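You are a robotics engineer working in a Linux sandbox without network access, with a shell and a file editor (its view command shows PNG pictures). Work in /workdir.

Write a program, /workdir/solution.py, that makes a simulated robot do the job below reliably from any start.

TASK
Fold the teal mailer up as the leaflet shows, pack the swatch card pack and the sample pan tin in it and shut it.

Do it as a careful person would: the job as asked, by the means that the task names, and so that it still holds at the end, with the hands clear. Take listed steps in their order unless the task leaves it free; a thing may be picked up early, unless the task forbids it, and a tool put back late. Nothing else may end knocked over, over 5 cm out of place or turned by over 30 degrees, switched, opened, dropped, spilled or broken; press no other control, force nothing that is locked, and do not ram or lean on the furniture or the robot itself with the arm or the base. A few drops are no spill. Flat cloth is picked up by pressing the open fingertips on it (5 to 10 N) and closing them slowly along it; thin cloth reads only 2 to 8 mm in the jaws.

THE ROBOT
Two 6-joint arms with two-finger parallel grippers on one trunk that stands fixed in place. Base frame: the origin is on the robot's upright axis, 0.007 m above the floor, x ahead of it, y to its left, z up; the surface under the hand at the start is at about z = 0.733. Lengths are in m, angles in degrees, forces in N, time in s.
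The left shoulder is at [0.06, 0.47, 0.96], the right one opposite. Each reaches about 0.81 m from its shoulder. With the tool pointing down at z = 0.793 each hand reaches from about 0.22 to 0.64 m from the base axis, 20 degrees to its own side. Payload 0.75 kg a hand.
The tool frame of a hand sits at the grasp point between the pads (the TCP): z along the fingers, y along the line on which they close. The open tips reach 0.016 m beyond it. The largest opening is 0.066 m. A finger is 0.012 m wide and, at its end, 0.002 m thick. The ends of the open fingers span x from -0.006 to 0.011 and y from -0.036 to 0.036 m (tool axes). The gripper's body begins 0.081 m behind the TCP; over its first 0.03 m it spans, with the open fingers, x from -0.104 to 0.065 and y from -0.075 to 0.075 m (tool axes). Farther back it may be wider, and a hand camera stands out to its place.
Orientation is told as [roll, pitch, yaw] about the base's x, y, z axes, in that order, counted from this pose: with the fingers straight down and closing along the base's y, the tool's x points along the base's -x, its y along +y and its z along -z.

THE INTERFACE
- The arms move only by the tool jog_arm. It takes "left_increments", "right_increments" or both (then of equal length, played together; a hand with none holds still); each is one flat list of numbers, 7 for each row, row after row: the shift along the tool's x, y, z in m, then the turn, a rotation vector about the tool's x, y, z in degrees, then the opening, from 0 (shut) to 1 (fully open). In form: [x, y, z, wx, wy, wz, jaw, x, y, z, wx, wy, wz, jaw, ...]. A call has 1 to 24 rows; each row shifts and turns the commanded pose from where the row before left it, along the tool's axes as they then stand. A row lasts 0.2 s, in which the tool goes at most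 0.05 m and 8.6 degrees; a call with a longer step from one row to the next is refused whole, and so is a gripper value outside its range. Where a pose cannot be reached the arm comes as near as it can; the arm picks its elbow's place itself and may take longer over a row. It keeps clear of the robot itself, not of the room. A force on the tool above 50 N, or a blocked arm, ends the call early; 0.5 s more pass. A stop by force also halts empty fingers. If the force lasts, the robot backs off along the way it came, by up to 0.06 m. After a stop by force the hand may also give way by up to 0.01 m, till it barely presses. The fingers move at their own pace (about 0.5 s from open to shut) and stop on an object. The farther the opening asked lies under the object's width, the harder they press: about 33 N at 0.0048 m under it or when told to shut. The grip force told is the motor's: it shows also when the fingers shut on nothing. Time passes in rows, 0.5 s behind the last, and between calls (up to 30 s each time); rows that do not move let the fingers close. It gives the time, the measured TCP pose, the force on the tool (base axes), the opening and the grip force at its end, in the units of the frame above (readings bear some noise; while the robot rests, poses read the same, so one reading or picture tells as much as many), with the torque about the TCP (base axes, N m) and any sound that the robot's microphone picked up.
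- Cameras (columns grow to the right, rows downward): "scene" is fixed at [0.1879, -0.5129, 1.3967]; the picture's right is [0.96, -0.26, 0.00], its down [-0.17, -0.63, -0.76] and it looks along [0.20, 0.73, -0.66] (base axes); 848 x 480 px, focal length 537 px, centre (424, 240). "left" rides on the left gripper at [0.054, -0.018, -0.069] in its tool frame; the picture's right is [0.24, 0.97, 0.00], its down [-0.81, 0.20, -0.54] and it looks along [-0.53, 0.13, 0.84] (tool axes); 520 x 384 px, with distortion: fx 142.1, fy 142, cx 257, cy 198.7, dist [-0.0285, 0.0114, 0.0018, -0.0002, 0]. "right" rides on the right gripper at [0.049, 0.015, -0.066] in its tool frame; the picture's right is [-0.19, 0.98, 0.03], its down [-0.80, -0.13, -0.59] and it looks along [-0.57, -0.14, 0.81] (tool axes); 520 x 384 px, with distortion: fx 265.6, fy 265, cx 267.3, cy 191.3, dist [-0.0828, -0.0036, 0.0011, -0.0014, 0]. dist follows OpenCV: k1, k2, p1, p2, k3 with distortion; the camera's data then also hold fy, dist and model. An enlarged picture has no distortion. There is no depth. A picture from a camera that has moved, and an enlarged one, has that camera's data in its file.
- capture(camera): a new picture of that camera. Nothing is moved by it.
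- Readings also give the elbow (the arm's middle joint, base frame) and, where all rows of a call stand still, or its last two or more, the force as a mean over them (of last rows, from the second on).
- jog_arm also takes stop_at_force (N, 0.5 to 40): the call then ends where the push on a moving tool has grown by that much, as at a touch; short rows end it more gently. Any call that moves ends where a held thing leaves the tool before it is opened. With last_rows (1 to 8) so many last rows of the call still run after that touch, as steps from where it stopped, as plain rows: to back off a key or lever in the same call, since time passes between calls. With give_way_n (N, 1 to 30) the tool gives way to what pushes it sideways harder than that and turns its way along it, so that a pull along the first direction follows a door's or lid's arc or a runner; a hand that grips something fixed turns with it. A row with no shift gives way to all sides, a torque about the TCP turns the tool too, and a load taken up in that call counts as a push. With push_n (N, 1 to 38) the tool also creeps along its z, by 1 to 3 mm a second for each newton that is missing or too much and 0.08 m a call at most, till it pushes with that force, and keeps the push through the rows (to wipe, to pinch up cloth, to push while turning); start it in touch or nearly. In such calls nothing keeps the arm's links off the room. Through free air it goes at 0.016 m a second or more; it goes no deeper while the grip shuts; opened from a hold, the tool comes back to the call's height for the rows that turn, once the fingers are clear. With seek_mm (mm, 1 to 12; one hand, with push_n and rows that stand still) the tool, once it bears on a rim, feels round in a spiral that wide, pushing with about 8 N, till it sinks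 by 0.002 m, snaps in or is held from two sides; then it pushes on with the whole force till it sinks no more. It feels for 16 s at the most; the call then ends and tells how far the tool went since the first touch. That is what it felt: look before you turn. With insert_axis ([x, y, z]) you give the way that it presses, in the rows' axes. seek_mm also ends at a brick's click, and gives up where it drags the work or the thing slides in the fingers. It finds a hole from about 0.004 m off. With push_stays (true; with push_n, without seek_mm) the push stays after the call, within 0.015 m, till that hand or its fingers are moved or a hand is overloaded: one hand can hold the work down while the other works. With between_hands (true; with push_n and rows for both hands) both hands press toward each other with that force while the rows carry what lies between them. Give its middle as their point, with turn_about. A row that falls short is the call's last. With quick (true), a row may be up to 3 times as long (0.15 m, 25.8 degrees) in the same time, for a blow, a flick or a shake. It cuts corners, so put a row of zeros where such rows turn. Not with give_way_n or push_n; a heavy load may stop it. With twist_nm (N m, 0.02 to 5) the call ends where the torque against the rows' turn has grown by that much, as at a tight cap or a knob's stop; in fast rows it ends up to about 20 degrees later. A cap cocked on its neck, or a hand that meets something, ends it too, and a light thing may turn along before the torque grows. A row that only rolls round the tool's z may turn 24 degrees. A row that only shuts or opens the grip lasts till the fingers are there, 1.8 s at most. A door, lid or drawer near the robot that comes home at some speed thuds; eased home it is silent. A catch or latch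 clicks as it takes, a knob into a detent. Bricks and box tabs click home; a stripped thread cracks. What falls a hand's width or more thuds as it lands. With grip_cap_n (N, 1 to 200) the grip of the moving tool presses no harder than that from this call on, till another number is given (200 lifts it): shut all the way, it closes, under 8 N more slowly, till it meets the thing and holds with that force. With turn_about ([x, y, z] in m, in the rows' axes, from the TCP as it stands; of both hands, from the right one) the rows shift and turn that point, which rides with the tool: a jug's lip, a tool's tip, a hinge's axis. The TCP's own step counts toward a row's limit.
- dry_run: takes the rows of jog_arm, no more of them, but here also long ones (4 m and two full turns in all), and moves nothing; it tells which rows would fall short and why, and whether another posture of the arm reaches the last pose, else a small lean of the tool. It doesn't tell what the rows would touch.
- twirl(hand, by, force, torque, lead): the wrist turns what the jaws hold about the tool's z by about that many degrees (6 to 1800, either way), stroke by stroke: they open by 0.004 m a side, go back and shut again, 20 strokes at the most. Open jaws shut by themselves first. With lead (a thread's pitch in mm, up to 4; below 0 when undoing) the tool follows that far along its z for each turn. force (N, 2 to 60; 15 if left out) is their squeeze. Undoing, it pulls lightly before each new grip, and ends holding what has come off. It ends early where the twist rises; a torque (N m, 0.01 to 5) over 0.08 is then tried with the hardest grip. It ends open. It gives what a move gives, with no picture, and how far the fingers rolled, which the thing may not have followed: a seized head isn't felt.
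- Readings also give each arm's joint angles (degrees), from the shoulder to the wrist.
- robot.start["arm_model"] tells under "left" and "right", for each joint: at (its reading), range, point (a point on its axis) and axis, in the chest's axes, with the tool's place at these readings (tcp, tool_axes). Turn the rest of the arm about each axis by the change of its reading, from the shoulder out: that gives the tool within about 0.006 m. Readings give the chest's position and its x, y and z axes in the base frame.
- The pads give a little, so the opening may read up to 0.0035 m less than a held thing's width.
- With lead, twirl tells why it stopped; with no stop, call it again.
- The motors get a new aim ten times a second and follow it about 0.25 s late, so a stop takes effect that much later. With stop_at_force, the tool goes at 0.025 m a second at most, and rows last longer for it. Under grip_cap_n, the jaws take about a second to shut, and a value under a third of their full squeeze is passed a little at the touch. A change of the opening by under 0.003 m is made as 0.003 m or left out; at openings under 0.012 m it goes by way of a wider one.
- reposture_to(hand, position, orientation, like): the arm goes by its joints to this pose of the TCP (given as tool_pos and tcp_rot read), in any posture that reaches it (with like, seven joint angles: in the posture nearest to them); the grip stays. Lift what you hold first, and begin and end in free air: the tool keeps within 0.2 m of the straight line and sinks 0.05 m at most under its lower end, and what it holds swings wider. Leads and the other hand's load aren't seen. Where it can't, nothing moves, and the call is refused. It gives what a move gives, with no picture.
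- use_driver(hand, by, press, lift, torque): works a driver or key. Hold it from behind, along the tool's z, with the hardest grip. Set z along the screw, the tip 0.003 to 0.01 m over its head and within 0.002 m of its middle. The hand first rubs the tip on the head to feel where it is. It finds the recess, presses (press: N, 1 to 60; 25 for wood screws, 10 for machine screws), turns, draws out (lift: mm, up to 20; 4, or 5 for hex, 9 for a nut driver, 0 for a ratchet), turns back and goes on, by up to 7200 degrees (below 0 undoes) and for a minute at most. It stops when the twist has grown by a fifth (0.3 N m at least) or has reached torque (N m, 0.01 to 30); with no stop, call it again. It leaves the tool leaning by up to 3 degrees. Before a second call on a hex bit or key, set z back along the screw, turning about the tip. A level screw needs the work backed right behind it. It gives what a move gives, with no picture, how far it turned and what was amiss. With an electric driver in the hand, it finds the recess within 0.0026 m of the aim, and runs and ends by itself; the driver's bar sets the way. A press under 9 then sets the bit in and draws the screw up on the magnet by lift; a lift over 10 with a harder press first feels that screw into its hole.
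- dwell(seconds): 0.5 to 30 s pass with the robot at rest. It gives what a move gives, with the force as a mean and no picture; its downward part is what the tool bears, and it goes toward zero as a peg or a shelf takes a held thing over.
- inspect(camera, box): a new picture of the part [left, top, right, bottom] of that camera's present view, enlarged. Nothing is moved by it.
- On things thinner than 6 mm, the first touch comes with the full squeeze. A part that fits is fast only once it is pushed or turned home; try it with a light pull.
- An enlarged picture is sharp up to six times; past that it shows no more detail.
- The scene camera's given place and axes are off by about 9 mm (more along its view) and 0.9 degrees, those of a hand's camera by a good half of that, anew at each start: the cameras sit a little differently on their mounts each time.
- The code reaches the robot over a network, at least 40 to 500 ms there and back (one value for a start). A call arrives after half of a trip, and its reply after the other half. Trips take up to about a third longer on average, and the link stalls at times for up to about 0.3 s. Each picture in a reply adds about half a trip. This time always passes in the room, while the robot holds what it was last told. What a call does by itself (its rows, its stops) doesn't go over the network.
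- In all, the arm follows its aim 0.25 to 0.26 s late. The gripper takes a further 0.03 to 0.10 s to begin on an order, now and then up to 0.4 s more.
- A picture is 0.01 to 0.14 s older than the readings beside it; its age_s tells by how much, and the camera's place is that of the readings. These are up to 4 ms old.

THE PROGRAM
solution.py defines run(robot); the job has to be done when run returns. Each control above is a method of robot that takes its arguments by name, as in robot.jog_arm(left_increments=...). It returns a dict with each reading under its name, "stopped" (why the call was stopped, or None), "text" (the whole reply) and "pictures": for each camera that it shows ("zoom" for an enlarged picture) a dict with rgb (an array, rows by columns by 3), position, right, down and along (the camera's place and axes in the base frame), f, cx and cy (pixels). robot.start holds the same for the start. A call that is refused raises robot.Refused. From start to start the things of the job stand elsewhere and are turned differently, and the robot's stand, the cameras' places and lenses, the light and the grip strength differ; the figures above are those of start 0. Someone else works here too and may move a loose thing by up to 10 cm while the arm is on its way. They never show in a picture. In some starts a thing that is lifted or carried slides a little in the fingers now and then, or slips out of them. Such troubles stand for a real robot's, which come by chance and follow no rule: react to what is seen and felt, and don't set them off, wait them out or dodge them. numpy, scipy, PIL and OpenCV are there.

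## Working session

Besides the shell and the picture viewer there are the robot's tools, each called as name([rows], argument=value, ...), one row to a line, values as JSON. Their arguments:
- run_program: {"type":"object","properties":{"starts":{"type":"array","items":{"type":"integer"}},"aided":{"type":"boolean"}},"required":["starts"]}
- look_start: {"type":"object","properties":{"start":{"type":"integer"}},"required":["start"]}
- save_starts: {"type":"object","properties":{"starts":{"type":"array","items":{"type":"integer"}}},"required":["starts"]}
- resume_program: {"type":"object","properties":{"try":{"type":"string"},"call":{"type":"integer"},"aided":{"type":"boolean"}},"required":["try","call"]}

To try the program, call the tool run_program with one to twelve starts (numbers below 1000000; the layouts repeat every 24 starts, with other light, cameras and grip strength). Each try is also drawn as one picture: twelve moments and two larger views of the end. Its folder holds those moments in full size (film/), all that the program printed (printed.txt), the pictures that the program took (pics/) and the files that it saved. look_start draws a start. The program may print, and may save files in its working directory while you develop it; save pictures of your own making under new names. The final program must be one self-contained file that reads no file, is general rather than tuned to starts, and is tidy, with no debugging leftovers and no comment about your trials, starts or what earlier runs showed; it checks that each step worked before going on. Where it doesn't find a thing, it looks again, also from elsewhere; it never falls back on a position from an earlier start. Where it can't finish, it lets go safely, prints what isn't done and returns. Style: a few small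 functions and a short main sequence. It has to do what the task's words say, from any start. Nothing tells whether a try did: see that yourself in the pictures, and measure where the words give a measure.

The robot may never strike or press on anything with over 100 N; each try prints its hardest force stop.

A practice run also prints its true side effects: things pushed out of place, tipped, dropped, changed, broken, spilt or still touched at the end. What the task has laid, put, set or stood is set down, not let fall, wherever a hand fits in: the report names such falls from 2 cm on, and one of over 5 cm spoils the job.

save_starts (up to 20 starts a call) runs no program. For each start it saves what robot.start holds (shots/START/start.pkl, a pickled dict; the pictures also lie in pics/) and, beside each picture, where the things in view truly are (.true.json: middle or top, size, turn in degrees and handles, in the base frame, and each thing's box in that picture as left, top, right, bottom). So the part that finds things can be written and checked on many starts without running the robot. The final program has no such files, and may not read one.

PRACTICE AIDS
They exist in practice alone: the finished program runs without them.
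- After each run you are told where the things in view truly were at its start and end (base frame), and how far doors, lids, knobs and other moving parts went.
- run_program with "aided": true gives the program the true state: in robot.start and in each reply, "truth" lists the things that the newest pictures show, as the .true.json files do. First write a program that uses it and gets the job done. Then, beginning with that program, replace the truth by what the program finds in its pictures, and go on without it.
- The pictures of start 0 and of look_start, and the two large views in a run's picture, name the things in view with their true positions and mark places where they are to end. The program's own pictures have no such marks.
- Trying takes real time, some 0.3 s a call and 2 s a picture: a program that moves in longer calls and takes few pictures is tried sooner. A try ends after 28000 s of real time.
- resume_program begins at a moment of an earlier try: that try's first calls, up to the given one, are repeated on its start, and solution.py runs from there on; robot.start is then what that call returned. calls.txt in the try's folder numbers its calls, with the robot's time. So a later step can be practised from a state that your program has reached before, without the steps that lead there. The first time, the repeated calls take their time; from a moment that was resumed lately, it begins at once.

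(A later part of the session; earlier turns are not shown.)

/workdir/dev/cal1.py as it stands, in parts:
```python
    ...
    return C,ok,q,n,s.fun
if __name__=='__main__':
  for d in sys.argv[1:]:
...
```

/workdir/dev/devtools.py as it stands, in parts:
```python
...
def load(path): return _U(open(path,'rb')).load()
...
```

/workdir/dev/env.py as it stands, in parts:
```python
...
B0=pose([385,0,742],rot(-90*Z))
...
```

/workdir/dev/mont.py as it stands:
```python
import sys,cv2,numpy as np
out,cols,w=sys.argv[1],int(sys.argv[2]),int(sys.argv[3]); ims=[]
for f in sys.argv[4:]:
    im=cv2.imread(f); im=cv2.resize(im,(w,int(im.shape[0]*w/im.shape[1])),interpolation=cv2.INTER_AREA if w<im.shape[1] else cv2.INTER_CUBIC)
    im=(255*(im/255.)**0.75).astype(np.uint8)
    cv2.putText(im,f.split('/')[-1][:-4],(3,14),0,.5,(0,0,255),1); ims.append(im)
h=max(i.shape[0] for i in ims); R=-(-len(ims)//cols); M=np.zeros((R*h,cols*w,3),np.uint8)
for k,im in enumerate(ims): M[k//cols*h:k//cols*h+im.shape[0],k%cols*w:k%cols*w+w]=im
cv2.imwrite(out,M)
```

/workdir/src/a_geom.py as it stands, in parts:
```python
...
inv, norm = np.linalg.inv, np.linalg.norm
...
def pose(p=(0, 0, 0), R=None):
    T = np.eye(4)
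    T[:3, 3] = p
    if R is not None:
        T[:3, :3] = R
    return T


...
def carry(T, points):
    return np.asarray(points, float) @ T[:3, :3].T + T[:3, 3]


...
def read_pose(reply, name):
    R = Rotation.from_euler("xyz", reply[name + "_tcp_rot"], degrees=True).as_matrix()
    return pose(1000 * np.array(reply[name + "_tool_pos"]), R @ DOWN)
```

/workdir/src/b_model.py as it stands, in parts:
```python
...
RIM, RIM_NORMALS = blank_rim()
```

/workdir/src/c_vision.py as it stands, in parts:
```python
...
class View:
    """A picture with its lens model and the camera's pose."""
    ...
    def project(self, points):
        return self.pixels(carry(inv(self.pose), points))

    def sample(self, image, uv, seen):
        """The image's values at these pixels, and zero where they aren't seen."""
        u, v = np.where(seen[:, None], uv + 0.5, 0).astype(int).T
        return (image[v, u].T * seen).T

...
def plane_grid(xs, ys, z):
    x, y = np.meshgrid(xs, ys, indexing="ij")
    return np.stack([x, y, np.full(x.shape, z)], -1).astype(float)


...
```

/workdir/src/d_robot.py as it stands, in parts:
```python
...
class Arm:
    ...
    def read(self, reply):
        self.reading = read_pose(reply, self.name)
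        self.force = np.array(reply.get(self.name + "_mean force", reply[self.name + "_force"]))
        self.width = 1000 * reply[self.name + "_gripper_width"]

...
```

```bash
cd /workdir && cat src/f_walls.py src/g_sides.py src/h_lid.py
```

```text
# ---------------------------------------------------------------- the front and back walls

END = {"front": -1, "back": 1}


def ear_grip(wall, angle, ear, slant, flip):
    """The hand's pose with a wall's ear between its fingers, which slant in from the ear's top corner."""
    R = tool([-cos(slant), -END[wall] * sin(slant), 0], flip * Z)
    name = wall + " ear", 1
    return panel_poses({wall: angle, name: ear})[name] @ tip([98, END[wall] * 90, CARD / 2], R)


def start_wall(job, wall):
    """Lifts a wall's ear off the table, pinches it and raises the wall by it."""
    def grip(a, ear):
        return ear_grip(wall, a, ear, slant, 1)

    y, (slant, angle, ear) = END[wall] * 90, {"back": (22, 82, 22), "front": (8, 60, 56)}[wall]
    lift_edge(job, 1, (80, END[wall] * 76), 47)
    R = grip(0, 50)[:3, :3]
    job.travel(1, tip([137, y, 40], R, -10), 20)
    job.settle(1, tip([137, y, 5], R, -10))
    job.go(1, [tip([80 + r * cos(a), y, CARD / 2 + r * sin(a)], R, -10)
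               for a, r in ((4, 40), (15, 36), (25, 30), (35, 24), (45, 18))], step=5)
    job.go(1, [grip(0, 50)] * 3, 0)
    job.go(1, [grip(a, np.interp(a, [10, angle], [50, ear])) for a in sweep(0, angle)], step=5, turn=3)
    job.wait(20)
    job.go(1, [grip(0.8 * angle, 15 + ear / 2), grip(0.57 * angle, 30)], step=5, turn=3)
    job.grip(1, 20)
    job.go(1, grip(0.57 * angle, 30) @ pose(-50 * Z))


def overbend_wall(job, wall, angle):
    """Cranks a raised wall over to an angle by its ear and holds it there, so that its crease takes a set."""
    def grip(a):
        return ear_grip(wall, a, np.interp(a, [now, max(105, now + 5), 130], [ear, -5, -22]), 37, -END[wall])

    now, ear = job.angles[wall], job.angles[wall + " ear", 1]
    job.travel(1, grip(now) @ pose(-50 * Z), 24)
    job.settle(1, grip(now))
    job.grip(1, 0)
    job.go(1, [grip(a) for a in sweep(now, 120)], step=5, turn=3)
    job.go(1, [grip(a) for a in sweep(120, angle)], step=5, turn=3)
    job.wait(30)
    job.go(1, grip(angle))
    job.go(1, [grip(a) for a in sweep(angle, 105)] + [ear_grip(wall, 90, -8, 37, -END[wall])], step=5, turn=3)
    job.grip(1, 24)
    job.go(1, ear_grip(wall, 90, -8, 37, -END[wall]) @ pose(-50 * Z))


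# ---------------------------------------------------------------- the ears and the side walls

def hold_flat(job, s):
    """Holds the mailer down by a flat side panel."""
    job.press(s, tip([128, 0, CARD], lean(42, 0, 90)), 8, 60)


def hold_front(job, s, x=22, slant=38, height=42):
    """Pinches the front wall, sets it upright and presses the mailer down by it. Gives the way back out."""
    def at(angle, up):
        return panel_poses({"front": angle})["front"] @ tip([x, -51.5 - up, CARD / 2], tool([-sin(slant), cos(slant), 0], Z))

    now = job.angles["front"]
    way = [pose(-6 * Y) @ at(now - 12, 85), pose(-4 * Y) @ at(now - 12, height + 6), at(now, height)]
    job.travel(s, way[0], 50)
    job.go(s, way[1:])
    job.settle(s, way[2])
    job.grip(s, 0)
    job.go(s, at(88, height - 6))
    return [at(88, height), *way[1::-1]]


def let_go(job, s, way):
    job.go(s, way[0])
    job.grip(s, max(50, job.rig.arms[s].jaw))
    job.go(s, way[1:])


def fold_ear(job, s, wall, angle):
    """Sweeps an ear of an upright wall round to an angle with a fingertip, and holds it there."""
    def at(turn, gap=0.0, out=38):
        poses = panel_poses({wall: job.angles[wall], (wall + " ear", 1): turn})
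        azimuth = 4 if e < 0 else np.interp(turn, [0, 100], [0, -22])
        return tip(carry(poses[wall + " ear", 1], [80 + out, e * 84, -gap]), lean(52, azimuth, 15 * e))

    e, now = END[wall], job.angles[wall + " ear", s]
    job.travel(s, at(now, 18, 70) @ pose(-20 * Z), 0)
    job.go(s, at(now, 18))
    job.go(s, [at(turn, 2) for turn in sweep(now, angle)], step=8)
    job.wait(25)
    job.go(s, [at(turn, 2) for turn in sweep(angle, 55)], step=8)
    job.go(s, at(55, 2) @ pose(-45 * Z))


def stand_back_wall(job, s):
    """Pushes the back wall upright from behind."""
    def at(angle, gap=0.0):
        return tip(carry(panel_poses({"back": angle})["back"], [64, 100, -gap]), lean(62, 28, 214))

    job.travel(s, at(70, 22) @ pose(-75 * Z), 0)
    job.go(s, at(70, 22))
    job.go(s, [at(75), at(92), at(70, 22)], step=5)
    job.go(s, at(70, 22) @ pose(-75 * Z))


def astride(x, z, tilt=0, jaw=0, y=0):
    """The hand over a side wall, leaning away from the lid, with its inner fingertip at x and z."""
    return tip([x, y, z], rot((30 - 0.6 * max(tilt, 0)) * X) @ lean(tilt), jaw / 2)


def raise_side(job, s):
    """Lifts a side flap and pushes it up with the back of a finger until its outer wall stands."""
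    lift_edge(job, s, (148.1, -27), 54.9)
    job.travel(s, astride(214, 45, 47), 0)
    job.settle(s, astride(213, 5, 47))
    job.go(s, [astride(83.3 + r * cos(a), r * sin(a), 47) for a, r in zip(sweep(2.6, 108), np.linspace(111, 94, 15))], step=5)
    job.wait(20)
    job.go(s, [astride(110, 90, 47), astride(150, 65, 47), astride(145, 42, 47)], step=8)


def crease_top(job, s):
    """Stands a raised outer wall up and folds the strip along its top over."""
    job.go(s, [astride(83.3 + 70.6 * cos(a), CARD / 2 + 70.6 * sin(a), 47) for a in sweep(40, 92)], step=4)
    job.go(s, [astride(x, z, 47) for x, z in ((76, 70), (70, 67), (68, 60), (68, 53))], step=2)
    job.wait(20)
    job.go(s, [astride(x, z, 47) for x, z in ((72, 70), (100, 72), (145, 50))], step=5)


def roll_inner(job, s):
    """Holds the outer wall up with one finger, rolls the inner wall down with the other and draws its tab into the slot."""
    def rolled(angle):
        x, z = 77.5 - 46 * cos(angle) - 1.5 * sin(angle), 63 + angle / 30 - 46 * sin(angle) + 1.5 * cos(angle)
        tilt = np.interp(angle, [-55, -20, 0, 50], [58, 35, 25, 0])
        jaw = min((86 - x) / cos(tilt), OPEN)
        return astride(x, z, tilt, jaw), jaw

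    first = rolled(-55)[0]
    job.follow(s, [(pose(offset) @ first, OPEN) for offset in ([62, 0, 0], [40, 0, -4], [20, 0, -1], [0, 0, 0])], step=5)
    job.follow(s, [rolled(angle) for angle in sweep(-55, 80)], step=3)
    job.go(s, rolled(90)[0], 0, step=2)
    job.grip(s, 0)
    job.grip(s, 0, grip_cap_n=6)
    for _ in range(5):
        job.shift(s, -4 * Z, step=2)
        if "click" in job.rig.reply["text"]:
            break
    job.shift(s, -2 * Z)
    job.go(s, rolled(90)[0], step=4)
    job.grip(s, 30, grip_cap_n=200)
    job.shift(s, 60 * Z)


def press_top(job, s):
    """Presses a rolled wall's tab right home."""
    job.go(s, astride(77, 78), 0)
    job.settle(s, astride(77, 68))
    job.go(s, [astride(77, 50), astride(77, 50), astride(77, 80)], step=3)


# ---------------------------------------------------------------- the lid

def behind_wing(lid, wing, gap, out=40, up=55):
    poses = panel_poses({"back": 89, "lid": lid, ("wing", 1): wing})
    return tip(carry(poses["wing", 1], [72 + out, 109.4 + up, -gap]), lean(74, np.interp(wing, [0, 150], [9, -15]), 6))


def fold_wing(job, s, angle):
    """Sweeps a wing of the upright lid forward with a fingertip."""
    lid, now = job.angles["lid"], job.angles["wing", s]
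    job.travel(s, behind_wing(lid, now, 18, 75), 0)
    job.settle(s, behind_wing(lid, now, 18))
    job.go(s, [behind_wing(lid, turn, 2) for turn in sweep(now, angle)], step=8)
    job.wait(25)
    job.go(s, [behind_wing(lid, turn, 2) for turn in sweep(angle, 60)] + [behind_wing(lid, 60, 50)], step=8)


def fold_tuck(job, angle):
    """Pinches the tuck flap from its side and bends it forward."""
    def grip(turn, down=0):
        poses = panel_poses({**job.angles, "tuck": turn})
        return pose(-down * Z) @ poses["tuck"] @ tip([42, 240, CARD / 2], tool([-cos(22), -sin(22), 0], -Z))

    now = job.angles["tuck"]
    job.travel(1, grip(now) @ pose(-55 * Z), 30)
    job.settle(1, grip(now))
    job.grip(1, 0)
    job.go(1, [grip(turn, 5) for turn in sweep(now, angle)], step=5, turn=3)
    job.wait(15)
    job.go(1, [grip(turn, 2) for turn in sweep(angle, 0.56 * angle)], step=5, turn=3)
    job.grip(1, 24)
    job.go(1, grip(0.56 * angle) @ pose(-60 * Z))


def on_tuck(lid, tuck, out, gap=2):
    poses = panel_poses({"back": 89.5, "lid": lid, "tuck": tuck})
    return tip(carry(poses["tuck"], [3, 209.3 + out, -gap]), lean(*(np.interp(lid, [0, 50], ends) for ends in ((30, 47), (-50, -80), (70, 95)))))


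def on_lid(lid, gap=2, out=70):
    return tip(carry(panel_poses({"back": 89.5, "lid": lid})["lid"], [3, 109.4 + out, -gap]), lean(42, 20, -15))


def lower_lid(job):
    """Pushes the lid half down by the root of its tuck flap, and lays the other hand on it."""
    lid, tuck = job.angles["lid"], job.angles["tuck"]
    job.travel(1, on_tuck(lid, tuck, 16, 30), 0)
    job.settle(1, on_tuck(lid, tuck, 16, 10))
    job.go(1, [on_tuck(turn, tuck + 8, 16, -1) for turn in sweep(lid, 58)], step=3)
    job.travel(-1, on_lid(58, 40), 0)
    job.go(-1, on_lid(58, 8))
    job.go(-1, on_lid(58, -1), step=3)
    job.go(1, on_tuck(58, tuck, 16, 20))


def tuck_in(job):
    """Bends the tuck flap in behind the front wall while the other hand presses the lid down."""
    tuck = job.angles["tuck"]
    job.go(1, on_tuck(58, tuck, 38, 20))
    job.go(1, [on_tuck(56, turn, 38) for turn in sweep(tuck, 122)], step=4)
    for lid, turn, out in ((62, 122, 35), (68, 122, 29), (73, 122, 22)):
        job.rig.move({1: job.world(1, on_tuck(lid, turn, out)), -1: job.world(-1, on_lid(lid, -2))}, step=2)
    job.shift(1, [0, -30, 20], [40, -40, 60], step=6)
    job.go(-1, [on_lid(turn, -3) for turn in sweep(73, 92)], step=3)
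    job.wait(30)
    job.shift(-1, 50 * Z)
```

```bash
cd /workdir && cat dev/devtools.py dev/tail.py dev/last_run.py dev/env.py
```

```text
import pickle, os, time, json
np.set_printoptions(precision=1,suppress=True,linewidth=200)
SHORT={'front wall':'front','back wall':'back','lid':'lid','tuck flap':'tuck'}
for _n,_s in(('right',1),('left',-1)):
    for _a,_b in(('front ear','front ear'),('back ear','back ear'),('lid wing','wing'),('outer wall','outer'),('wall top','top'),('inner wall','inner')): SHORT[_n+' '+_a]=(_b,_s)
def nm(k): return k if isinstance(k,str) else ('R' if k[1]>0 else 'L')+{'front ear':'fe','back ear':'be'}.get(k[0],k[0][:3])
class Spy:
    def __init__(s,robot):
        s._r=robot; s.start=robot.start; s.Refused=robot.Refused; s.truth={}; s.n=0; s.t=0; s.fresh=set(); s._note(robot.start)
    def _note(s,r):
        s.t=r.get('t',s.t)
        if r.get('truth'):
            s.fresh=set()
            for t in r['truth']:
                k=t['name'].replace('teal mailer ',''); k=SHORT.get(k,k); s.truth[k]=t; s.fresh.add(k)
    def __getattr__(s,name):
        def f(**k):
            r=getattr(s._r,name)(**k); s.n+=1; s._note(r)
            if name=='jog_arm':
                x=[l for l in r['text'].split('\n') if not l.startswith(('left_','right_','chest','t:')) and 'allow' not in l]
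                if x:
                    s.warned=s.__dict__.get('warned',0)+('left the tool' not in x[0])
                    if s.warned<4 and 'left the tool' not in x[0]: print('  !!',s.n,' | '.join(x).replace('approached as far as the arm can','').replace('(1 is at the shoulder)','')[:170])
            return r
        return f
    def angles(s): return ' '.join(f"{nm(k)}={t['now']:.0f}{'' if k in s.fresh else '?'}" for k,t in sorted(s.truth.items(),key=lambda a:nm(a[0])) if 'now' in t and abs(t['now'])>.5)
    def changes(s):
        old=s.__dict__.setdefault('shown',{}); out=[]
        for k,t in sorted(s.truth.items(),key=lambda a:nm(a[0])):
            if 'now' in t and abs(t['now']-old.get(k,0))>1.2: old[k]=t['now']; out.append(f"{nm(k)}={t['now']:.0f}")
        return ' '.join(out)
    def box(s):
        t=s.truth['teal mailer']; return pose(1000*np.array(t['centre'])-1.5*Z,rot(t['yaw']*Z))
class _P(pickle.Pickler):
    def persistent_id(s,o): return o.__name__ if isinstance(o,type) and globals().get(o.__name__) is o and o.__module__==__name__ else None
class _U(pickle.Unpickler):
    def persistent_load(s,n): return globals()[n]
def dump(o,path):
    with open(path,'wb') as f: _P(f).dump(o)
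def load(path): return _U(open(path,'rb')).load()
def checkpoint(name,spy,rig,**kw):
    rig.move({s:a.aim for s,a in rig.arms.items()})
    r=rig.robot; rig.robot=None
    dump((rig,spy.n,spy.truth,kw),name+'.ck'); rig.robot=r
    print('CHECKPOINT',name,'call',spy.n,'t',spy.t)
def restore(path,spy):
    rig,spy.n,truth,kw=load('/workdir/runs/'+path+'.ck'); rig.robot=spy; spy.truth={**truth,**spy.truth}
    if type(spy._r).__name__=='Mock': spy._r.mock(rig)
    new=Rig(spy)
    for a,b in((rig,new),(rig.arms[1],new.arms[1]),(rig.arms[-1],new.arms[-1])):
        for k,v in b.__dict__.items(): a.__dict__.setdefault(k,v)
    return rig,kw
VERBOSE=False
class Lab:
    def __init__(s,robot,ck=None):
        s.spy=Spy(robot)
        if ck: s.rig,kw=restore(ck,s.spy); s.__dict__.update(kw)
        else: s.rig=Rig(s.spy); s.B=survey(s.rig)
        if not hasattr(s,'T2W'): s.T2W=s.B@inv(s.spy.box())
        s.job=Job(s.rig,s.B); s.sync()
    def sync(s):
        B=s.T2W@s.spy.box(); B[2,3]=s.B[2,3]; s.job.frame=s.B=B
        s.job.angles.update({k:t['now'] for k,t in s.spy.truth.items() if 'now' in t})
    def at(s,p,R,tip=(2.6,0,15.5)): return s.B@pose(p,R)@pose(-np.array(tip))
    def rep(s,h,tip=(2.6,0,15.5),tag=''):
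        a=s.rig.arms[h]; f=lambda T:carry(inv(s.B)@T,tip); D=inv(s.B)@s.T2W@s.spy.box()
        print(s.spy.n,tag,'RL'[h<0],f(a.aim),f(a.now())-f(a.aim),'F',(a.force@s.B[:3,:3]).round().astype(int),'box',D[:3,3].round().astype(int),round(rotvec(D[:3,:3])[2]),s.spy.truth['teal mailer']['tilt'],s.spy.angles())
    def zoom(s,p,size=200): return s.rig.look_from_scene(carry(s.B,p),size)
    def ck(s,name): checkpoint(name,s.spy,s.rig,B=s.B,T2W=s.T2W)
    def trace(s,on=True):
        global TRACE
        TRACE=s if on else None
TRACE=None; TIP={1:(2.6,0,16),-1:(2.6,0,16)}
_play=Rig.play
def _traced(rig,paths,**o):
    L=TRACE; state=lambda:(L.T2W@L.spy.box(),{k:t['now'] for k,t in L.spy.truth.items() if 'now' in t})
    if L: before=state(); hands={h:(a.aim,a.jaw) for h,a in rig.arms.items()}
    ok=None
    try: _play(rig,paths,**o)
    except Trouble as e: ok=e
    if L:
        pickle.dump((L.spy.n,paths,hands,before,state()),open('moves.pkl','ab'))
        D=inv(L.B)@L.T2W@L.spy.box(); i=lambda v:' '.join(f'{x:.0f}' for x in v); out=f'{L.spy.n}'
        for h in paths:
            a=rig.arms[h]; f=lambda T:carry(inv(L.B)@T,TIP[h])
            out+=f" {'RL'[h<0]}({i(f(a.aim))}) e({i(f(a.now())-f(a.aim))}) F({i(a.force@L.B[:3,:3])}) w{a.width:.0f}"
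        print(out,f"box({i(D[:3,3])} y{rotvec(D[:3,:3])[2]:.0f} t{L.spy.truth['teal mailer']['tilt']})",L.spy.changes(),file=open('log.txt','a'))
    if ok: raise ok
Rig.play=_traced
def note(*a): print('#',*a,file=open('log.txt','a'))
MOCK=False

_run=run
def run(robot):
    try: _run(robot)
    except (Trouble,robot.Refused) as e:
        import traceback; print('TROUBLE',str(e)[:70],[f'{f.name}:{f.lineno}' for f in traceback.extract_tb(e.__traceback__)[1:4]])
        if MOCK: raise
def run(robot):
    L=Lab(robot,'049_start23/box'); rig=L.rig; job=L.job; L.trace()
    def sync(**k):
        if MOCK:
            for n,v in k.items(): L.spy.truth[{'R':('wing',1),'L':('wing',-1)}.get(n,n)]['now']=v
        L.sync()
    job.travel(1,astride(77,100),0); press_top(job,1); job.travel(1,ASIDE,0)
    sync(); way=hold_front(job,-1); sync(); note('tuck'); fold_tuck(job,112); sync(tuck=63); note('wing'); fold_wing(job,1,150); sync(R=88); let_go(job,-1,way); job.travel(-1,ASIDE,0)
    sync(); way=hold_front(job,1,10,8,36); sync(); fold_wing(job,-1,150); sync(L=88); let_go(job,1,way); job.travel(-1,ASIDE,0)
    L.zoom([0,0,100],300); sync(); L.ck('creased')
    note('lower'); lower_lid(job); L.zoom([0,0,100],300); sync(lid=58); tuck_in(job); L.zoom([0,0,60],250); job.wait(30); L.ck('shut')
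import glob
for _f in sorted(glob.glob('/workdir/src/[a-y]_*.py'))+['/workdir/dev/devtools.py','/workdir/dev/coll.py']: exec(compile(open(_f).read(),_f,'exec'))
B0=pose([385,0,742],rot(-90*Z))
def at(p,R,tip=(2.6,0,16),B=B0): return B@pose(p,R)@pose(-np.array(tip,float))
```

```bash
cd /workdir && cat dev/coll.py dev/audit.py dev/smoke.py lg; cat dev/poses.json | head -c 2500; ls runs | tail -8; ls shots/23 shots/23/pics
```

```text
# clearance model (dev only): needs a_geom, b_model
from scipy.spatial import ConvexHull
from scipy.optimize import minimize
def _box(lo,hi): return np.array([[x,y,z] for x in(lo[0],hi[0]) for y in(lo[1],hi[1]) for z in(lo[2],hi[2])],float)
# the finger from 20 mm behind its tip on
_FING=np.array([[x,y,z] for z,xs,ys in((-4,(-9.6,11.9),(1.5,10)),(-36,(-21,18.5),(4,23)),(-53,(-27.5,27),(6,26)),(-74,(-20,20),(6,26))) for x in xs for y in ys],float)
_PARTS={'rail':_box((-20,-75,-105),(20,75,-74)),'body':_box((-40,-25,-135),(20,25,-86)),'d405':_box((-112,-22,-139),(-40,22,-94)),'cam':_box((20,-30,-100),(63,30,-73)),
 'wrist':np.array([[35*cos(a),35*sin(a),z] for a in range(0,360,45) for z in(-135,-225)]),'f+':_FING,'f-':_FING*[1,-1,1]}
_HULL={k:ConvexHull(v) for k,v in _PARTS.items()}
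_EQ={k:np.unique(h.equations.round(5),axis=0) for k,h in _HULL.items()}
_SURF={k:np.unique(np.vstack([np.linspace(h.points[t[i]],h.points[t[i-1]],6) for t in h.simplices for i in range(3)]).round(1),axis=0) for k,h in _HULL.items()}
def _sh(k,jaw): return {'f+':.5,'f-':-.5}.get(k,0)*jaw*Y
def _grid(o):
    g=np.stack(np.meshgrid(*[np.arange(a+2,b,9) for a,b in zip(o.min(0),o.max(0))]),-1).reshape(-1,2)
    g=np.vstack([g[inside(o,g)],o,rim_samples(o,5)[0][:,:2]]); return np.c_[g,np.full(len(g),1.5)]
_PP={k:_grid(v[3]) for k,v in PANELS.items()}
_NAMES=list(_PP); _CUT=np.cumsum([0]+[len(_PP[n]) for n in _NAMES])[:-1]; _CACHE={}
def _cloud(angles):
    key=tuple(sorted((nm(k),round(float(v),1)) for k,v in angles.items()))
    if key not in _CACHE:
        P=panel_poses(angles); _CACHE[key]=np.vstack([carry(P[n],_PP[n]) for n in _NAMES])
    return _CACHE[key]
def forearm(side,T):
    q=inverse(side,T); R=rot(side*q[0]*Z)@rot(q[1]*Y); e=shoulder(side)+R@UPPER_ARM
    return np.linspace(e,T[:3,3]-WRIST_TO_TCP*T[:3,2],8)
def clearances(side,T,jaw,B,angles,other=None):
    out={}; Ti=inv(T); pts=carry(Ti@B,_cloud(angles))
    if other: op=carry(Ti@other[0],np.vstack([v+_sh(k,other[1]) for k,v in _SURF.items()]))
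    for k,E in _EQ.items():
        d=np.minimum.reduceat((E[:,:3]@(pts-_sh(k,jaw)).T+E[:,3:]).max(0),_CUT)-1.5
        for n,v in zip(_NAMES,d): out[k,nm(n)]=v
        w=carry(T,_SURF[k]+_sh(k,jaw)); out[k,'table']=w[:,2].min()-B[2,3]; out[k,'platform']=np.maximum(w[:,0]-173,w[:,2]-833).min()
        if other: out[k,'other']=(E[:,:3]@(op-_sh(k,jaw)).T+E[:,3:]).max(0).min()
    out['arm','mailer']=norm(carry(Ti,forearm(side,T))[:,None]-pts[::9],axis=2).min()-35
    q=inverse(side,T)
    for n,v in(('q1',69-q[1]),('q2',q[2]-25),('q3',170-abs(q[3])),('q4lo',q[4]-8),('q4hi',124-q[4]),('q5',173-abs(q[5]))): out['joint',n]=v
    return out
def worst(c,n=3,lim=12): return ' '.join(f'{a}/{b}={v:.0f}' for (a,b),v in sorted(c.items(),key=lambda t:t[1]*wt(t[0]))[:n] if v*wt((a,b))<lim)
def wt(k): return 4 if k[0] in('f+','f-') and k[1]!='other' else 1.5 if k[0]=='joint' else 1
def margin(c): return min(v*wt(k) for k,v in c.items())
def W(s,T,B=None): return Job(None,B0 if B is None else B).world(s,T)[0]
def search(states,ranges,n=250,top=3,cap=25,seed=0):
    """states(v) -> [(side, world pose, jaw, B, angles, other)]; prints the v with the most clearance"""
    rng=np.random.default_rng(seed); lo,hi=np.array(ranges,float).T
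    def f(v):
        m=np.array([min(margin(clearances(*s)),cap) for s in states(np.clip(v,lo,hi))]); return -(m.min()+.1*m.mean())
    c=sorted(rng.uniform(lo,hi,(n,len(lo))),key=f); res=[]; used=[]
    for v in c:
        if any((abs(v-u)<.25*(hi-lo)+1e-6).all() for u in used): continue
        used.append(v); r=minimize(f,v,method='Nelder-Mead',options=dict(maxfev=40*len(v),initial_simplex=np.vstack([v,v+np.diag(.08*(hi-lo)+1e-3)])))
        v=np.clip(r.x,lo,hi); print(v.round(),f'{-r.fun/1.1:.0f}',' | '.join(worst(clearances(*s),2,20) for s in states(v)))
        if len(used)>=top: break
# worst clearances of each call of a traced run (or of the smoke run: argument 's')
import sys; exec(open('/workdir/dev/env.py').read())
d='/tmp/smoke' if sys.argv[1:2]==['s'] else sys.argv[1] if sys.argv[1:] else sorted(glob.glob('/workdir/runs/*'))[-1]
f=open(d+'/moves.pkl','rb'); last=None
while True:
    try: n,paths,hands,(B1,A1),(B2,A2)=pickle.load(f)
    except EOFError: break
    N=max(map(len,paths.values()))
    for h,p in paths.items():
        c={}
        for k in list(range(N-1,-1,-4)):
            u=(k+1)/N; get=lambda h:paths[h][min(k,len(paths[h])-1)] if h in paths else hands[h]
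            for key,v in clearances(h,*get(h),blend(B1,B2,u),{a:round(A1.get(a,0)*(1-u)+u*A2[a]) for a in A2},get(-h)).items():
                if not(key[0] in('f+','f-') and key[1]!='other' and v>-3): c[key]=min(v,c.get(key,99))
        w=worst(c,3,7); names=''.join(x for x in w if x.isalpha())
        if w and names!=last: print(n,'RL'[h<0],w)
        last=names
# kinematic stand-in for the robot: catches typos, over-long rows and joint limits before a real try
import io,contextlib,sys,traceback
exec(open('solution.py').read())
class Mock:
    class Refused(Exception): pass
    def __init__(s):
        s.start=pickle.load(open('/workdir/shots/23/start.pkl','rb')); s.start['truth']=json.load(open('/workdir/shots/23/pics/000_scene.true.json'))['things']
        s.T={h:read_pose(s.start,h) for h in('left','right')}; s.w={h:.066 for h in s.T}; s.warn={}; s.n=0
    def mock(s,rig):
        s.T={a.name:a.command for a in rig.arms.values()}
    def jog_arm(s,**k):
        r=dict(s.start); r['truth']=None; s.n+=1
        for h,sd in(('left',-1),('right',1)):
            for row in np.reshape(k.get(h+'_increments',[]),(-1,7)):
                assert norm(row[:3])<=.05 and norm(row[3:6])<=8.6,(s.n,h,row)
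                s.T[h]=s.T[h]@nudge(np.r_[row[:3]*1000,row[3:6]]); s.w[h]=row[6]*.066
                q=inverse(sd,s.T[h])
                if q[1]>69 or q[2]<14 or abs(q[3])>172 or not 8<q[4]<124 or abs(q[5])>173: s.warn[s.n,h]=q.round()
            r[h+'_tool_pos']=s.T[h][:3,3]/1000; r[h+'_tcp_rot']=Rotation.from_matrix(s.T[h][:3,:3]@DOWN).as_euler('xyz',degrees=True); r[h+'_gripper_width']=s.w[h]
        return r
    def dwell(s,**k): return s.jog_arm()
    def dry_run(s,**k): return {'text':'every row is in reach'}
    def capture(s,camera): return {'pictures':s.start['pictures']}
    def inspect(s,camera,box): return {'pictures':{'zoom':s.start['pictures'][camera]}}
os.makedirs('/tmp/smoke',exist_ok=True); os.chdir('/tmp/smoke'); os.system('rm -f moves.pkl log.txt'); m=Mock()
Rig.touch=lambda s,side,goal,depth=0:(s.move({side:goal}),goal)[1]
MOCK=True; Rig.settle=lambda s,side,goal,within=0:s.move({side:goal})
_le=lift_edge
def lift_edge(*a,**k):
    h=Job.hand; Job.hand=lambda j,s:pose(20*X)@h(j,s); _le(*a,**k); Job.hand=h
_restore=restore
def restore(path,spy):
    spy.truth={}; return _restore(path,spy)
try:
    with contextlib.redirect_stdout(io.StringIO()): run(m)
    print('smoke ok',m.n,list(m.warn.items())[:6])
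except Exception: print(traceback.format_exc()[-900:])
cat $(ls -d /workdir/runs/* | tail -1)/log.txt | sed "s/-0\([ )]\)/0\1/g"
[[0.35830274081600827, 0.14374326072366178, -3.0068600041420668], [0.4292319879871068, -0.034373342273700806, 1.955470623208692], [0.4078966906970785, -0.10764808594829146, -3.0731783548889027], [0.46597037516733114, -0.15932676533733875, -0.17430125560589346], [0.3164726096793682, -0.022172982889934422, -1.773721456172868], [0.4179871928383093, 0.15908717977247838, -0.3712832022794579], [0.42066180224263483, 0.0020282040591219066, -2.5524405273378252], [0.36196800836084875, 0.011185590462245291, -1.6777623625288778], [0.3360989569927495, 0.08380371377253885, -1.1118546640949558], [0.31281629240450676, 0.02798063388079003, -1.862044482571462], [0.3103464449766743, -0.2008916154018557, -1.930796495256825], [0.3470377166615648, 0.007216569280246769, -0.8664497376652683], [0.4040721866107099, -0.06094104021295884, -0.5592727621727835], [0.41605950264170544, -0.054897368046659095, 2.1866267986209698], [0.342812627566042, 0.018051438574945903, -1.7982525589975356], [0.4497988247172976, 0.19962039661822653, 2.7431036676438265], [0.31483787714994416, 0.06132406019744263, -1.400405007013746], [0.45363146905410723, -0.09068175169851983, -0.06979533346929087], [0.33731016291771926, 0.0926730737261248, -1.6389275547507978], [0.33697409807548484, -0.17705372301737624, -1.6137649059628136], [0.37684718269604167, 0.05923973066419537, -1.9722177213054386], [0.3582516979958161, -0.024985452749087787, -1.6285232727390369], [0.3695096495803249, -0.11654660273010761, -2.273066442319841], [0.36985394687072987, 0.09786577075045857, -1.6882311520614701]]044_start23
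045_start23
046_start23
047_start23
048_start23
049_start23
050_start23
051_start23
shots/23:
pics
start.pkl

shots/23/pics:
000_left.json
000_left.png
000_left.true.json
000_right.json
000_right.png
000_right.true.json
000_scene.json
000_scene.png
000_scene.true.json
```

```bash
cd /workdir && python3 - <<'E'
import json,glob
for s in range(24):
    T={}
    for f in glob.glob(f'shots/{s}/pics/*.true.json'):
        d=json.load(open(f))
        d=d if isinstance(d,list) else d.get('things',d)
        for t in d: T[t['name']]=t
    out=[]
    for n,t in T.items():
        if n.startswith('teal mailer ') : continue
        c=t.get('centre') or t.get('top') 
        out.append(f"{n[:14]}({c[0]*1000:.0f},{c[1]*1000:.0f};{t.get('yaw',0):.0f})" if c else n)
    print(s,' '.join(sorted(out)))
print(json.dumps({k:v for k,v in T.items() if not k.startswith('teal mailer ')})[:1800])
E
```

```text
0 sample pan tin(442,357;47) swatch card pa(449,-189;79) teal mailer(358,144;-172)
1 sample pan tin(340,250;-175) swatch card pa(364,-287;-146) teal mailer(429,-34;112)
2 sample pan tin(622,142;-36) swatch card pa(268,-359;-142) teal mailer(408,-108;-176)
3 sample pan tin(455,205;-174) swatch card pa(287,-469;-18) teal mailer(466,-159;-10)
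4 sample pan tin(419,239;152) swatch card pa(321,-299;167) teal mailer(317,-22;-102)
5 sample pan tin(311,341;154) swatch card pa(398,-148;-90) teal mailer(418,159;-21)
6 sample pan tin(584,253;148) swatch card pa(386,-286;35) teal mailer(421,2;-146)
7 sample pan tin(347,310;-67) swatch card pa(258,-290;25) teal mailer(362,11;-96)
8 sample pan tin(352,350;108) swatch card pa(517,-280;97) teal mailer(336,84;-64)
9 sample pan tin(442,247;-177) swatch card pa(209,-367;87) teal mailer(313,28;-107)
10 sample pan tin(345,137;31) swatch card pa(302,-486;-29) teal mailer(310,-201;-111)
11 sample pan tin(467,321;150) swatch card pa(304,-307;139) teal mailer(347,7;-50)
12 sample pan tin(368,288;-149) swatch card pa(390,-317;164) teal mailer(404,-61;-32)
13 sample pan tin(407,246;146) swatch card pa(423,-324;131) teal mailer(416,-55;125)
14 sample pan tin(331,344;-103) swatch card pa(311,-278;29) teal mailer(343,18;-103)
15 sample pan tin(543,359;69) swatch card pa(374,-191;132) teal mailer(450,200;157)
16 sample pan tin(360,409;168) swatch card pa(420,-205;81) teal mailer(315,61;-80)
17 sample pan tin(338,183;-141) swatch card pa(304,-348;139) teal mailer(454,-91;-4)
18 sample pan tin(474,309;-30) swatch card pa(360,-195;121) teal mailer(337,93;-94)
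19 sample pan tin(499,104;-135) swatch card pa(353,-456;-44) teal mailer(337,-177;-93)
20 sample pan tin(305,296;-145) swatch card pa(409,-200;-25) teal mailer(377,59;-113)
21 sample pan tin(502,189;-78) swatch card pa(292,-304;-6) teal mailer(358,-25;-93)
22 sample pan tin(350,231;51) swatch card pa(356,-379;-155) teal mailer(370,-116;-130)
23 sample pan tin(589,262;-125) swatch card pa(332,-267;110) teal mailer(370,98;-97)
{"teal mailer": {"name": "teal mailer", "centre": [0.37, 0.098, 0.749], "size": [0.166, 0.103, 0.003], "yaw": -97.0, "tilt": 0, "foot_top_z": [0.748, 0.751], "box": [161, 73, 255, 153]}, "swatch card pack": {"name": "swatch card pack", "centre": [0.332, -0.267, 0.756], "size": [0.078, 0.052, 0.016], "yaw": 110.0, "tilt": 0, "foot_top_z": [0.748, 0.764], "box": [-22, 40, 39, 91]}, "sample pan tin": {"name": "sample pan tin", "centre": [0.589, 0.262, 0.758], "size": [0.068, 0.043, 0.019], "yaw": -125.0, "tilt": 0, "foot_top_z": [0.748, 0.767], "box": [248, 201, 277, 226]}}
```

```bash
cd /workdir && cat > dev/ortho.py <<'E'
exec(open('/workdir/dev/env.py').read())
import sys
def ortho(views,z,cell=3,xr=(50,950),yr=(-700,700)):
    g=plane_grid(np.arange(xr[1],xr[0],-cell),np.arange(yr[1],yr[0],-cell),z); P=g.reshape(-1,3)
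    out=np.zeros((len(P),3)); best=np.full(len(P),-1.)
    for v in views:
        uv,seen=v.project(P); c=v.sample(v.rgb,uv,seen); d=P-v.pose[:3,3]
        q=seen*v.lens['f']*abs(d[:,2])/norm(d,axis=1)**2*np.where(c.max(1)<75,.01,1)-(~seen)
        out[q>best]=c[q>best]; best=np.maximum(q,best)
    return out.reshape(*g.shape[:2],3).astype(np.uint8)
if __name__=='__main__':
    ims=[]
    for s in map(int,sys.argv[1:]):
        st=pickle.load(open(f'/workdir/shots/{s}/start.pkl','rb')); z=[t for f in glob.glob(f'/workdir/shots/{s}/pics/*.true.json') for t in json.load(open(f))['things'] if t['name']=='teal mailer'][0]['foot_top_z'][0]*1000
        im=ortho([View(p) for p in st['pictures'].values()],z)
        px=lambda x,y:(int((700-y)/3),int((950-x)/3))
        cv2.line(im,px(170,700),px(170,-700),(255,0,0)); cv2.circle(im,px(385,0),3,(255,0,255),-1)
        for p in carry(B0,RIM): cv2.circle(im,px(*p[:2]),0,(255,0,255),-1)
        cv2.putText(im,str(s),(5,20),0,.7,(255,255,0),2); ims.append(im)
    ims+=[0*im]*(-len(ims)%4)
    cv2.imwrite('/workdir/view/ortho.png',np.vstack([np.hstack(ims[i:i+4]) for i in range(0,len(ims),4)])[...,::-1])
E
python3 dev/ortho.py 0 1 2 3 4 5 6 7 8 9 10 11 12 13 14 15 16 17 18 19 20 21 22 23
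```

```text
(no output)
```

View /workdir/view/ortho.png

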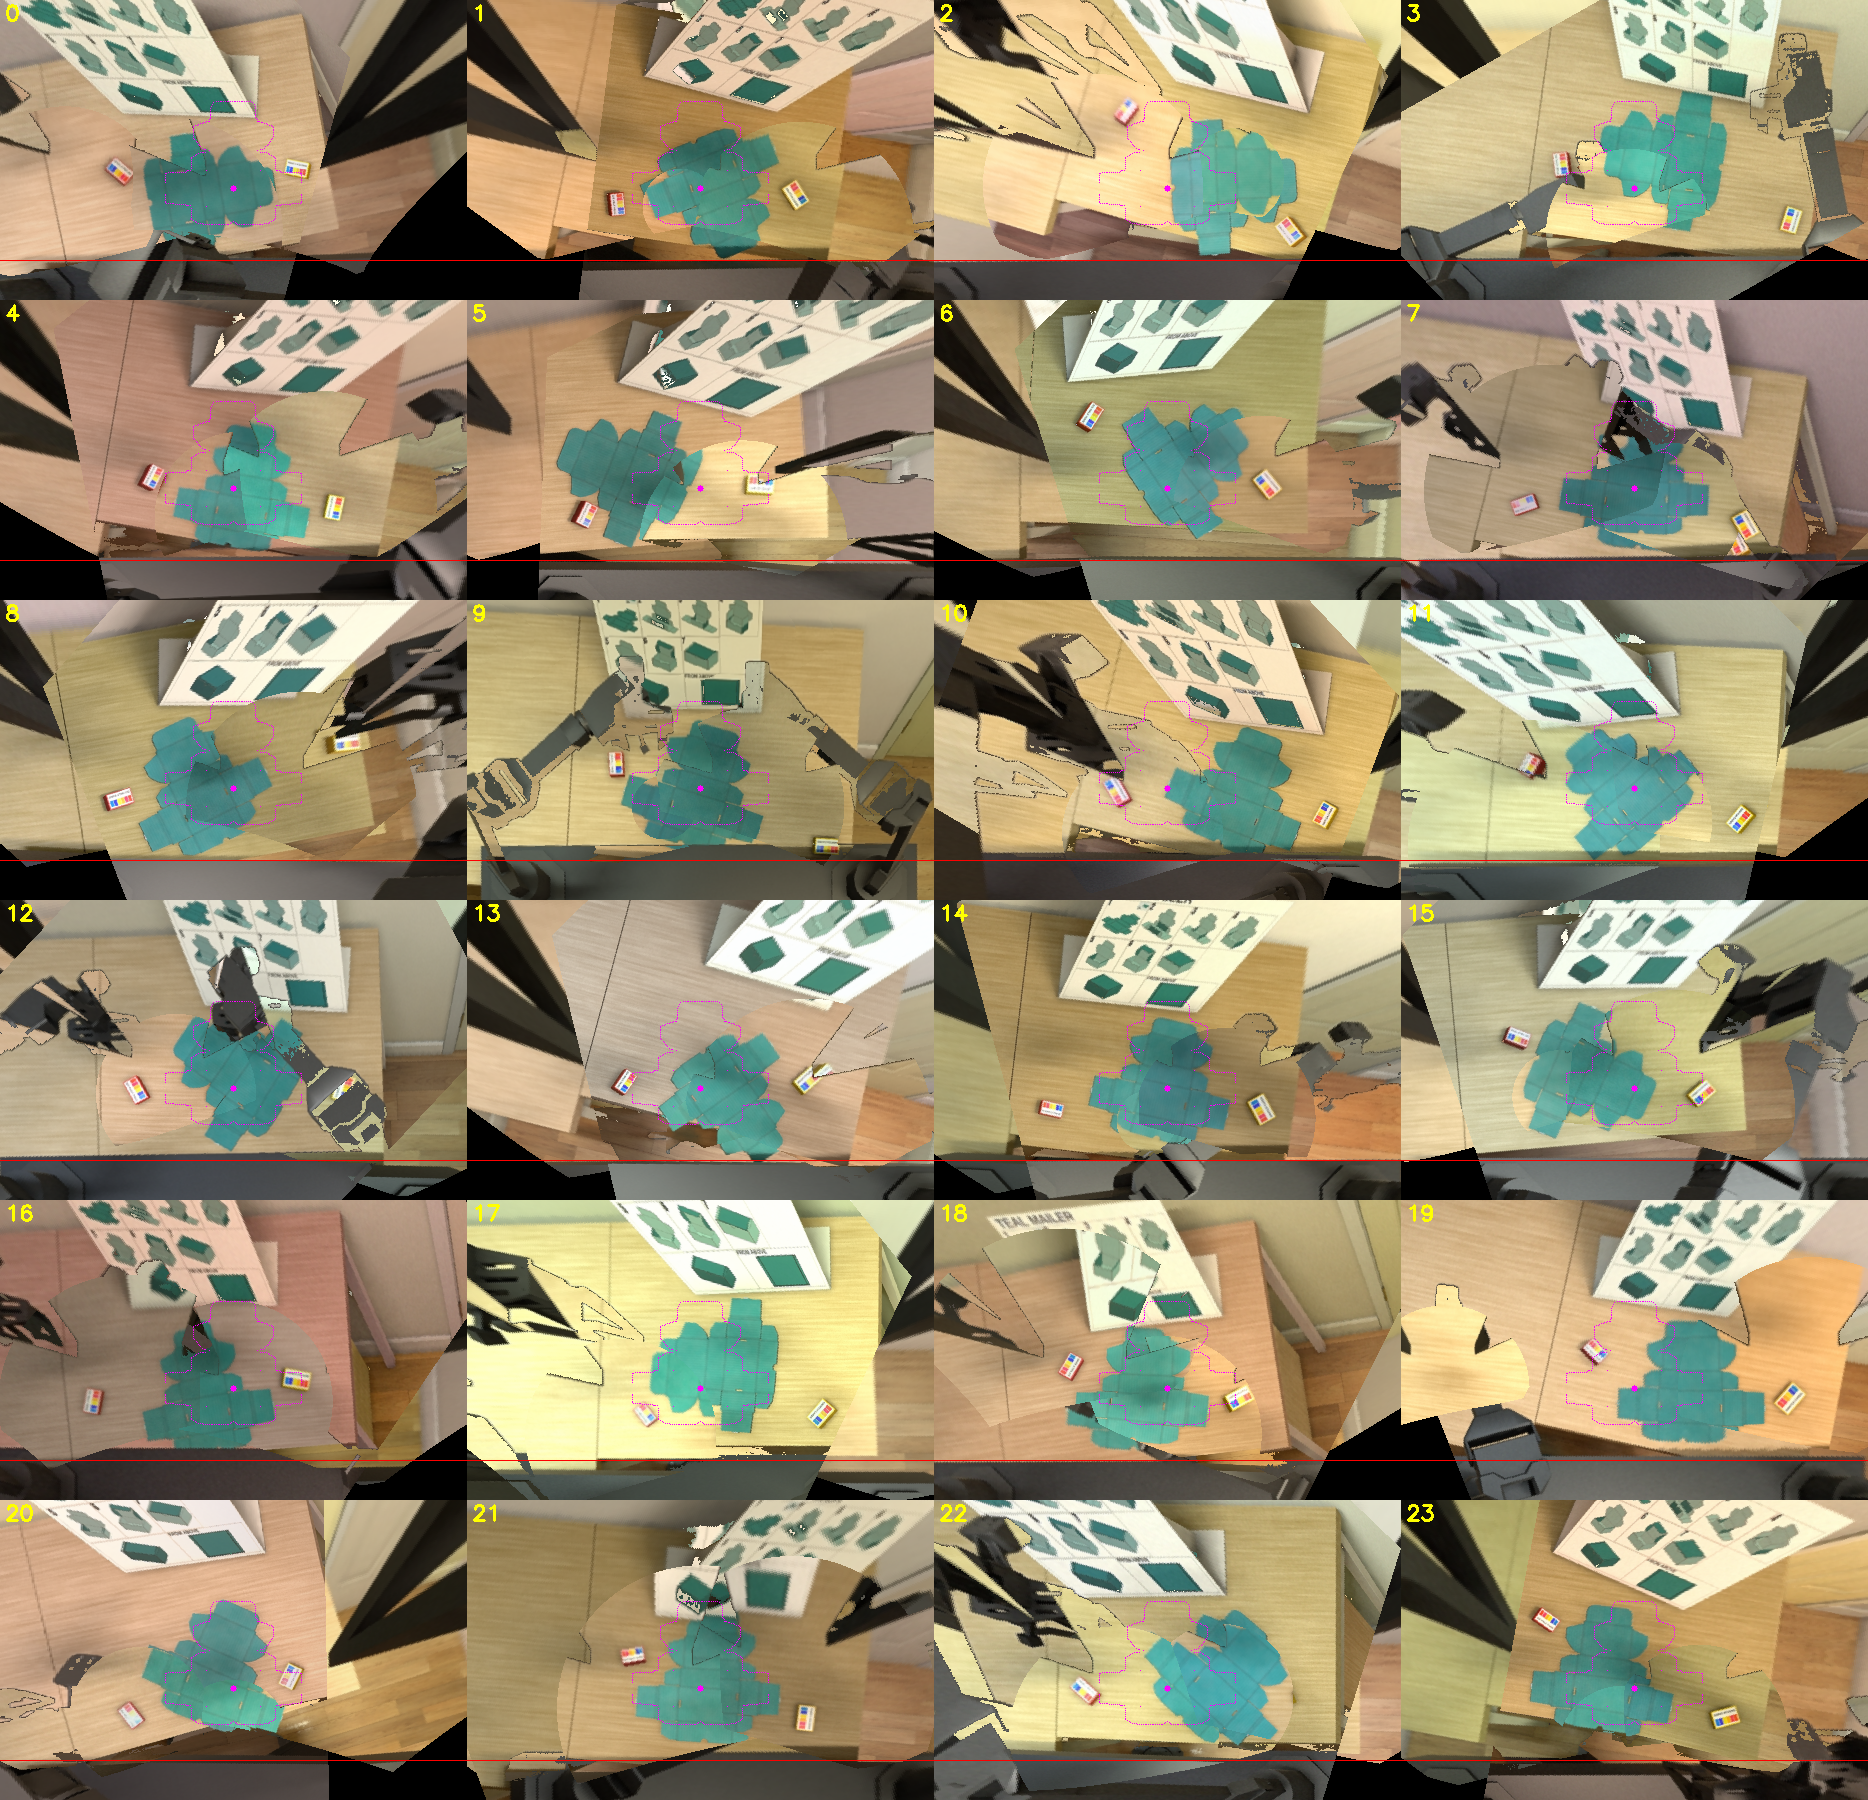

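```bash
cd /workdir && python3 - <<'E'
exec(open('dev/env.py').read())
for s in range(24):
    st=pickle.load(open(f'shots/{s}/start.pkl','rb')); o=f'{s} '
    for n in('scene','left','right'):
        p=st['pictures'][n]; v=View(p)
        if n=='scene': o+=f"{v.size} f{p['f']:.0f} {v.told[:3,3].round().astype(int)} {'D' if 'dist' in p else ''}|"
        else:
            M=inv(read_pose(st,n))@v.told; o+=f" {v.size[0]} f{p['f']:.0f} {M[:3,3].round().astype(int)} {(M[:3,2]*100).round().astype(int)}|"
    print(' '.join(o.split()))
E
python3 dev/mont.py view/a.png 4 420 shots/{0,1,2,3}/pics/000_left.png shots/{0,1,2,3}/pics/000_right.png $(ls runs/051_start23/pics/*zoom.png | tail -3) shots/18/pics/000_scene.png
```

```text
0 [848 480] f537 [ 188 -513 1397] | 520 f142 [ 55 -18 -70] [-53 13 84]| 520 f266 [ 50 15 -66] [-57 -14 81]|
1 [848 480] f565 [ 427 647 1470] | 520 f166 [ 48 -15 -68] [-55 16 82]| 520 f201 [ 45 15 -65] [-63 -16 76]|
2 [848 480] f560 [ 117 -807 1313] | 520 f154 [ 51 -14 -68] [-55 20 81]| 520 f202 [ 51 12 -67] [-60 -10 79]|
3 [848 480] f567 [ 126 -299 1748] | 520 f242 [ 49 -19 -69] [-60 21 77]| 520 f185 [ 49 17 -65] [-52 -13 84]|
4 [848 480] f659 [ 185 962 1551] | 520 f180 [ 49 -20 -64] [-62 14 77]| 520 f165 [ 56 10 -67] [-55 -9 83]|
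5 [848 480] f649 [ 358 890 1330] | 520 f190 [ 48 -15 -65] [-59 21 78]| 520 f176 [ 52 16 -68] [-61 -18 77]|
6 [848 480] f659 [ 263 686 1388] | 520 f169 [ 51 -16 -68] [-62 14 77]| 520 f174 [ 53 8 -65] [-62 -24 75]|
7 [848 480] f659 [-506 -794 2047] | 520 f185 [ 48 -19 -69] [-56 20 80]| 520 f147 [ 51 6 -66] [-61 -19 76]|
8 [848 480] f611 [ 133 714 1383] | 520 f188 [ 51 -16 -67] [-57 11 82]| 520 f217 [ 50 8 -67] [-57 -9 82]|
9 [848 480] f659 [-194 -78 2060] | 520 f170 [ 48 -11 -64] [-57 18 80]| 520 f251 [ 48 8 -65] [-57 -11 82]|
10 [848 480] f612 [ 108 -821 1406] | 520 f163 [ 53 -11 -66] [-55 14 83]| 520 f173 [ 56 13 -67] [-60 -14 78]|
11 [848 480] f530 [ 235 -737 1386] | 520 f184 [ 56 -11 -66] [-52 18 84]| 520 f180 [ 50 12 -63] [-65 -11 75]|
12 [848 480] f659 [-118 -501 1904] | 520 f181 [ 53 -19 -68] [-56 20 81]| 520 f158 [ 47 11 -63] [-50 -19 84]|
13 [848 480] f554 [ 251 672 1408] | 520 f184 [ 49 -8 -65] [-61 14 78]| 520 f200 [ 47 17 -68] [-61 -22 76]|
14 [848 480] f659 [ 170 798 1854] | 520 f169 [ 51 -7 -64] [-53 13 84]| 520 f184 [ 51 14 -64] [-57 -14 81]|
15 [848 480] f659 [ 102 978 1626] | 520 f180 [ 46 -8 -64] [-56 22 80]| 520 f205 [ 55 13 -67] [-62 -14 77]|
16 [848 480] f659 [-283 -810 2059] | 520 f195 [ 51 -18 -66] [-63 14 76]| 520 f187 [ 46 14 -65] [-54 -18 82]|
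17 [848 480] f659 [ 160 -768 1390] | 520 f192 [ 48 -14 -65] [-53 14 84]| 520 f163 [ 53 12 -68] [-51 -18 84]|
18 [848 480] f659 [ -93 -887 2087] | 520 f256 [ 49 -15 -69] [-61 17 77]| 520 f190 [ 58 8 -68] [-53 -20 82]|
19 [848 480] f418 [ 124 600 1692] | 520 f194 [ 54 -8 -69] [-60 19 78]| 520 f147 [ 54 16 -66] [-57 -9 81]|
20 [848 480] f565 [ 438 -568 1509] | 520 f159 [ 55 -16 -69] [-53 21 82]| 520 f208 [ 56 9 -68] [-60 -14 79]|
21 [848 480] f659 [-255 1502 2157] | 520 f178 [ 53 -12 -68] [-52 20 83]| 520 f151 [ 56 12 -66] [-61 -18 77]|
22 [848 480] f659 [ 74 -1027 1594] | 520 f170 [ 50 -15 -69] [-53 11 84]| 520 f185 [ 51 10 -68] [-58 -18 80]|
23 [848 480] f508 [ 534 618 1494] | 520 f189 [ 51 -9 -65] [-59 12 80]| 520 f158 [ 49 15 -65] [-55 -15 82]|
```

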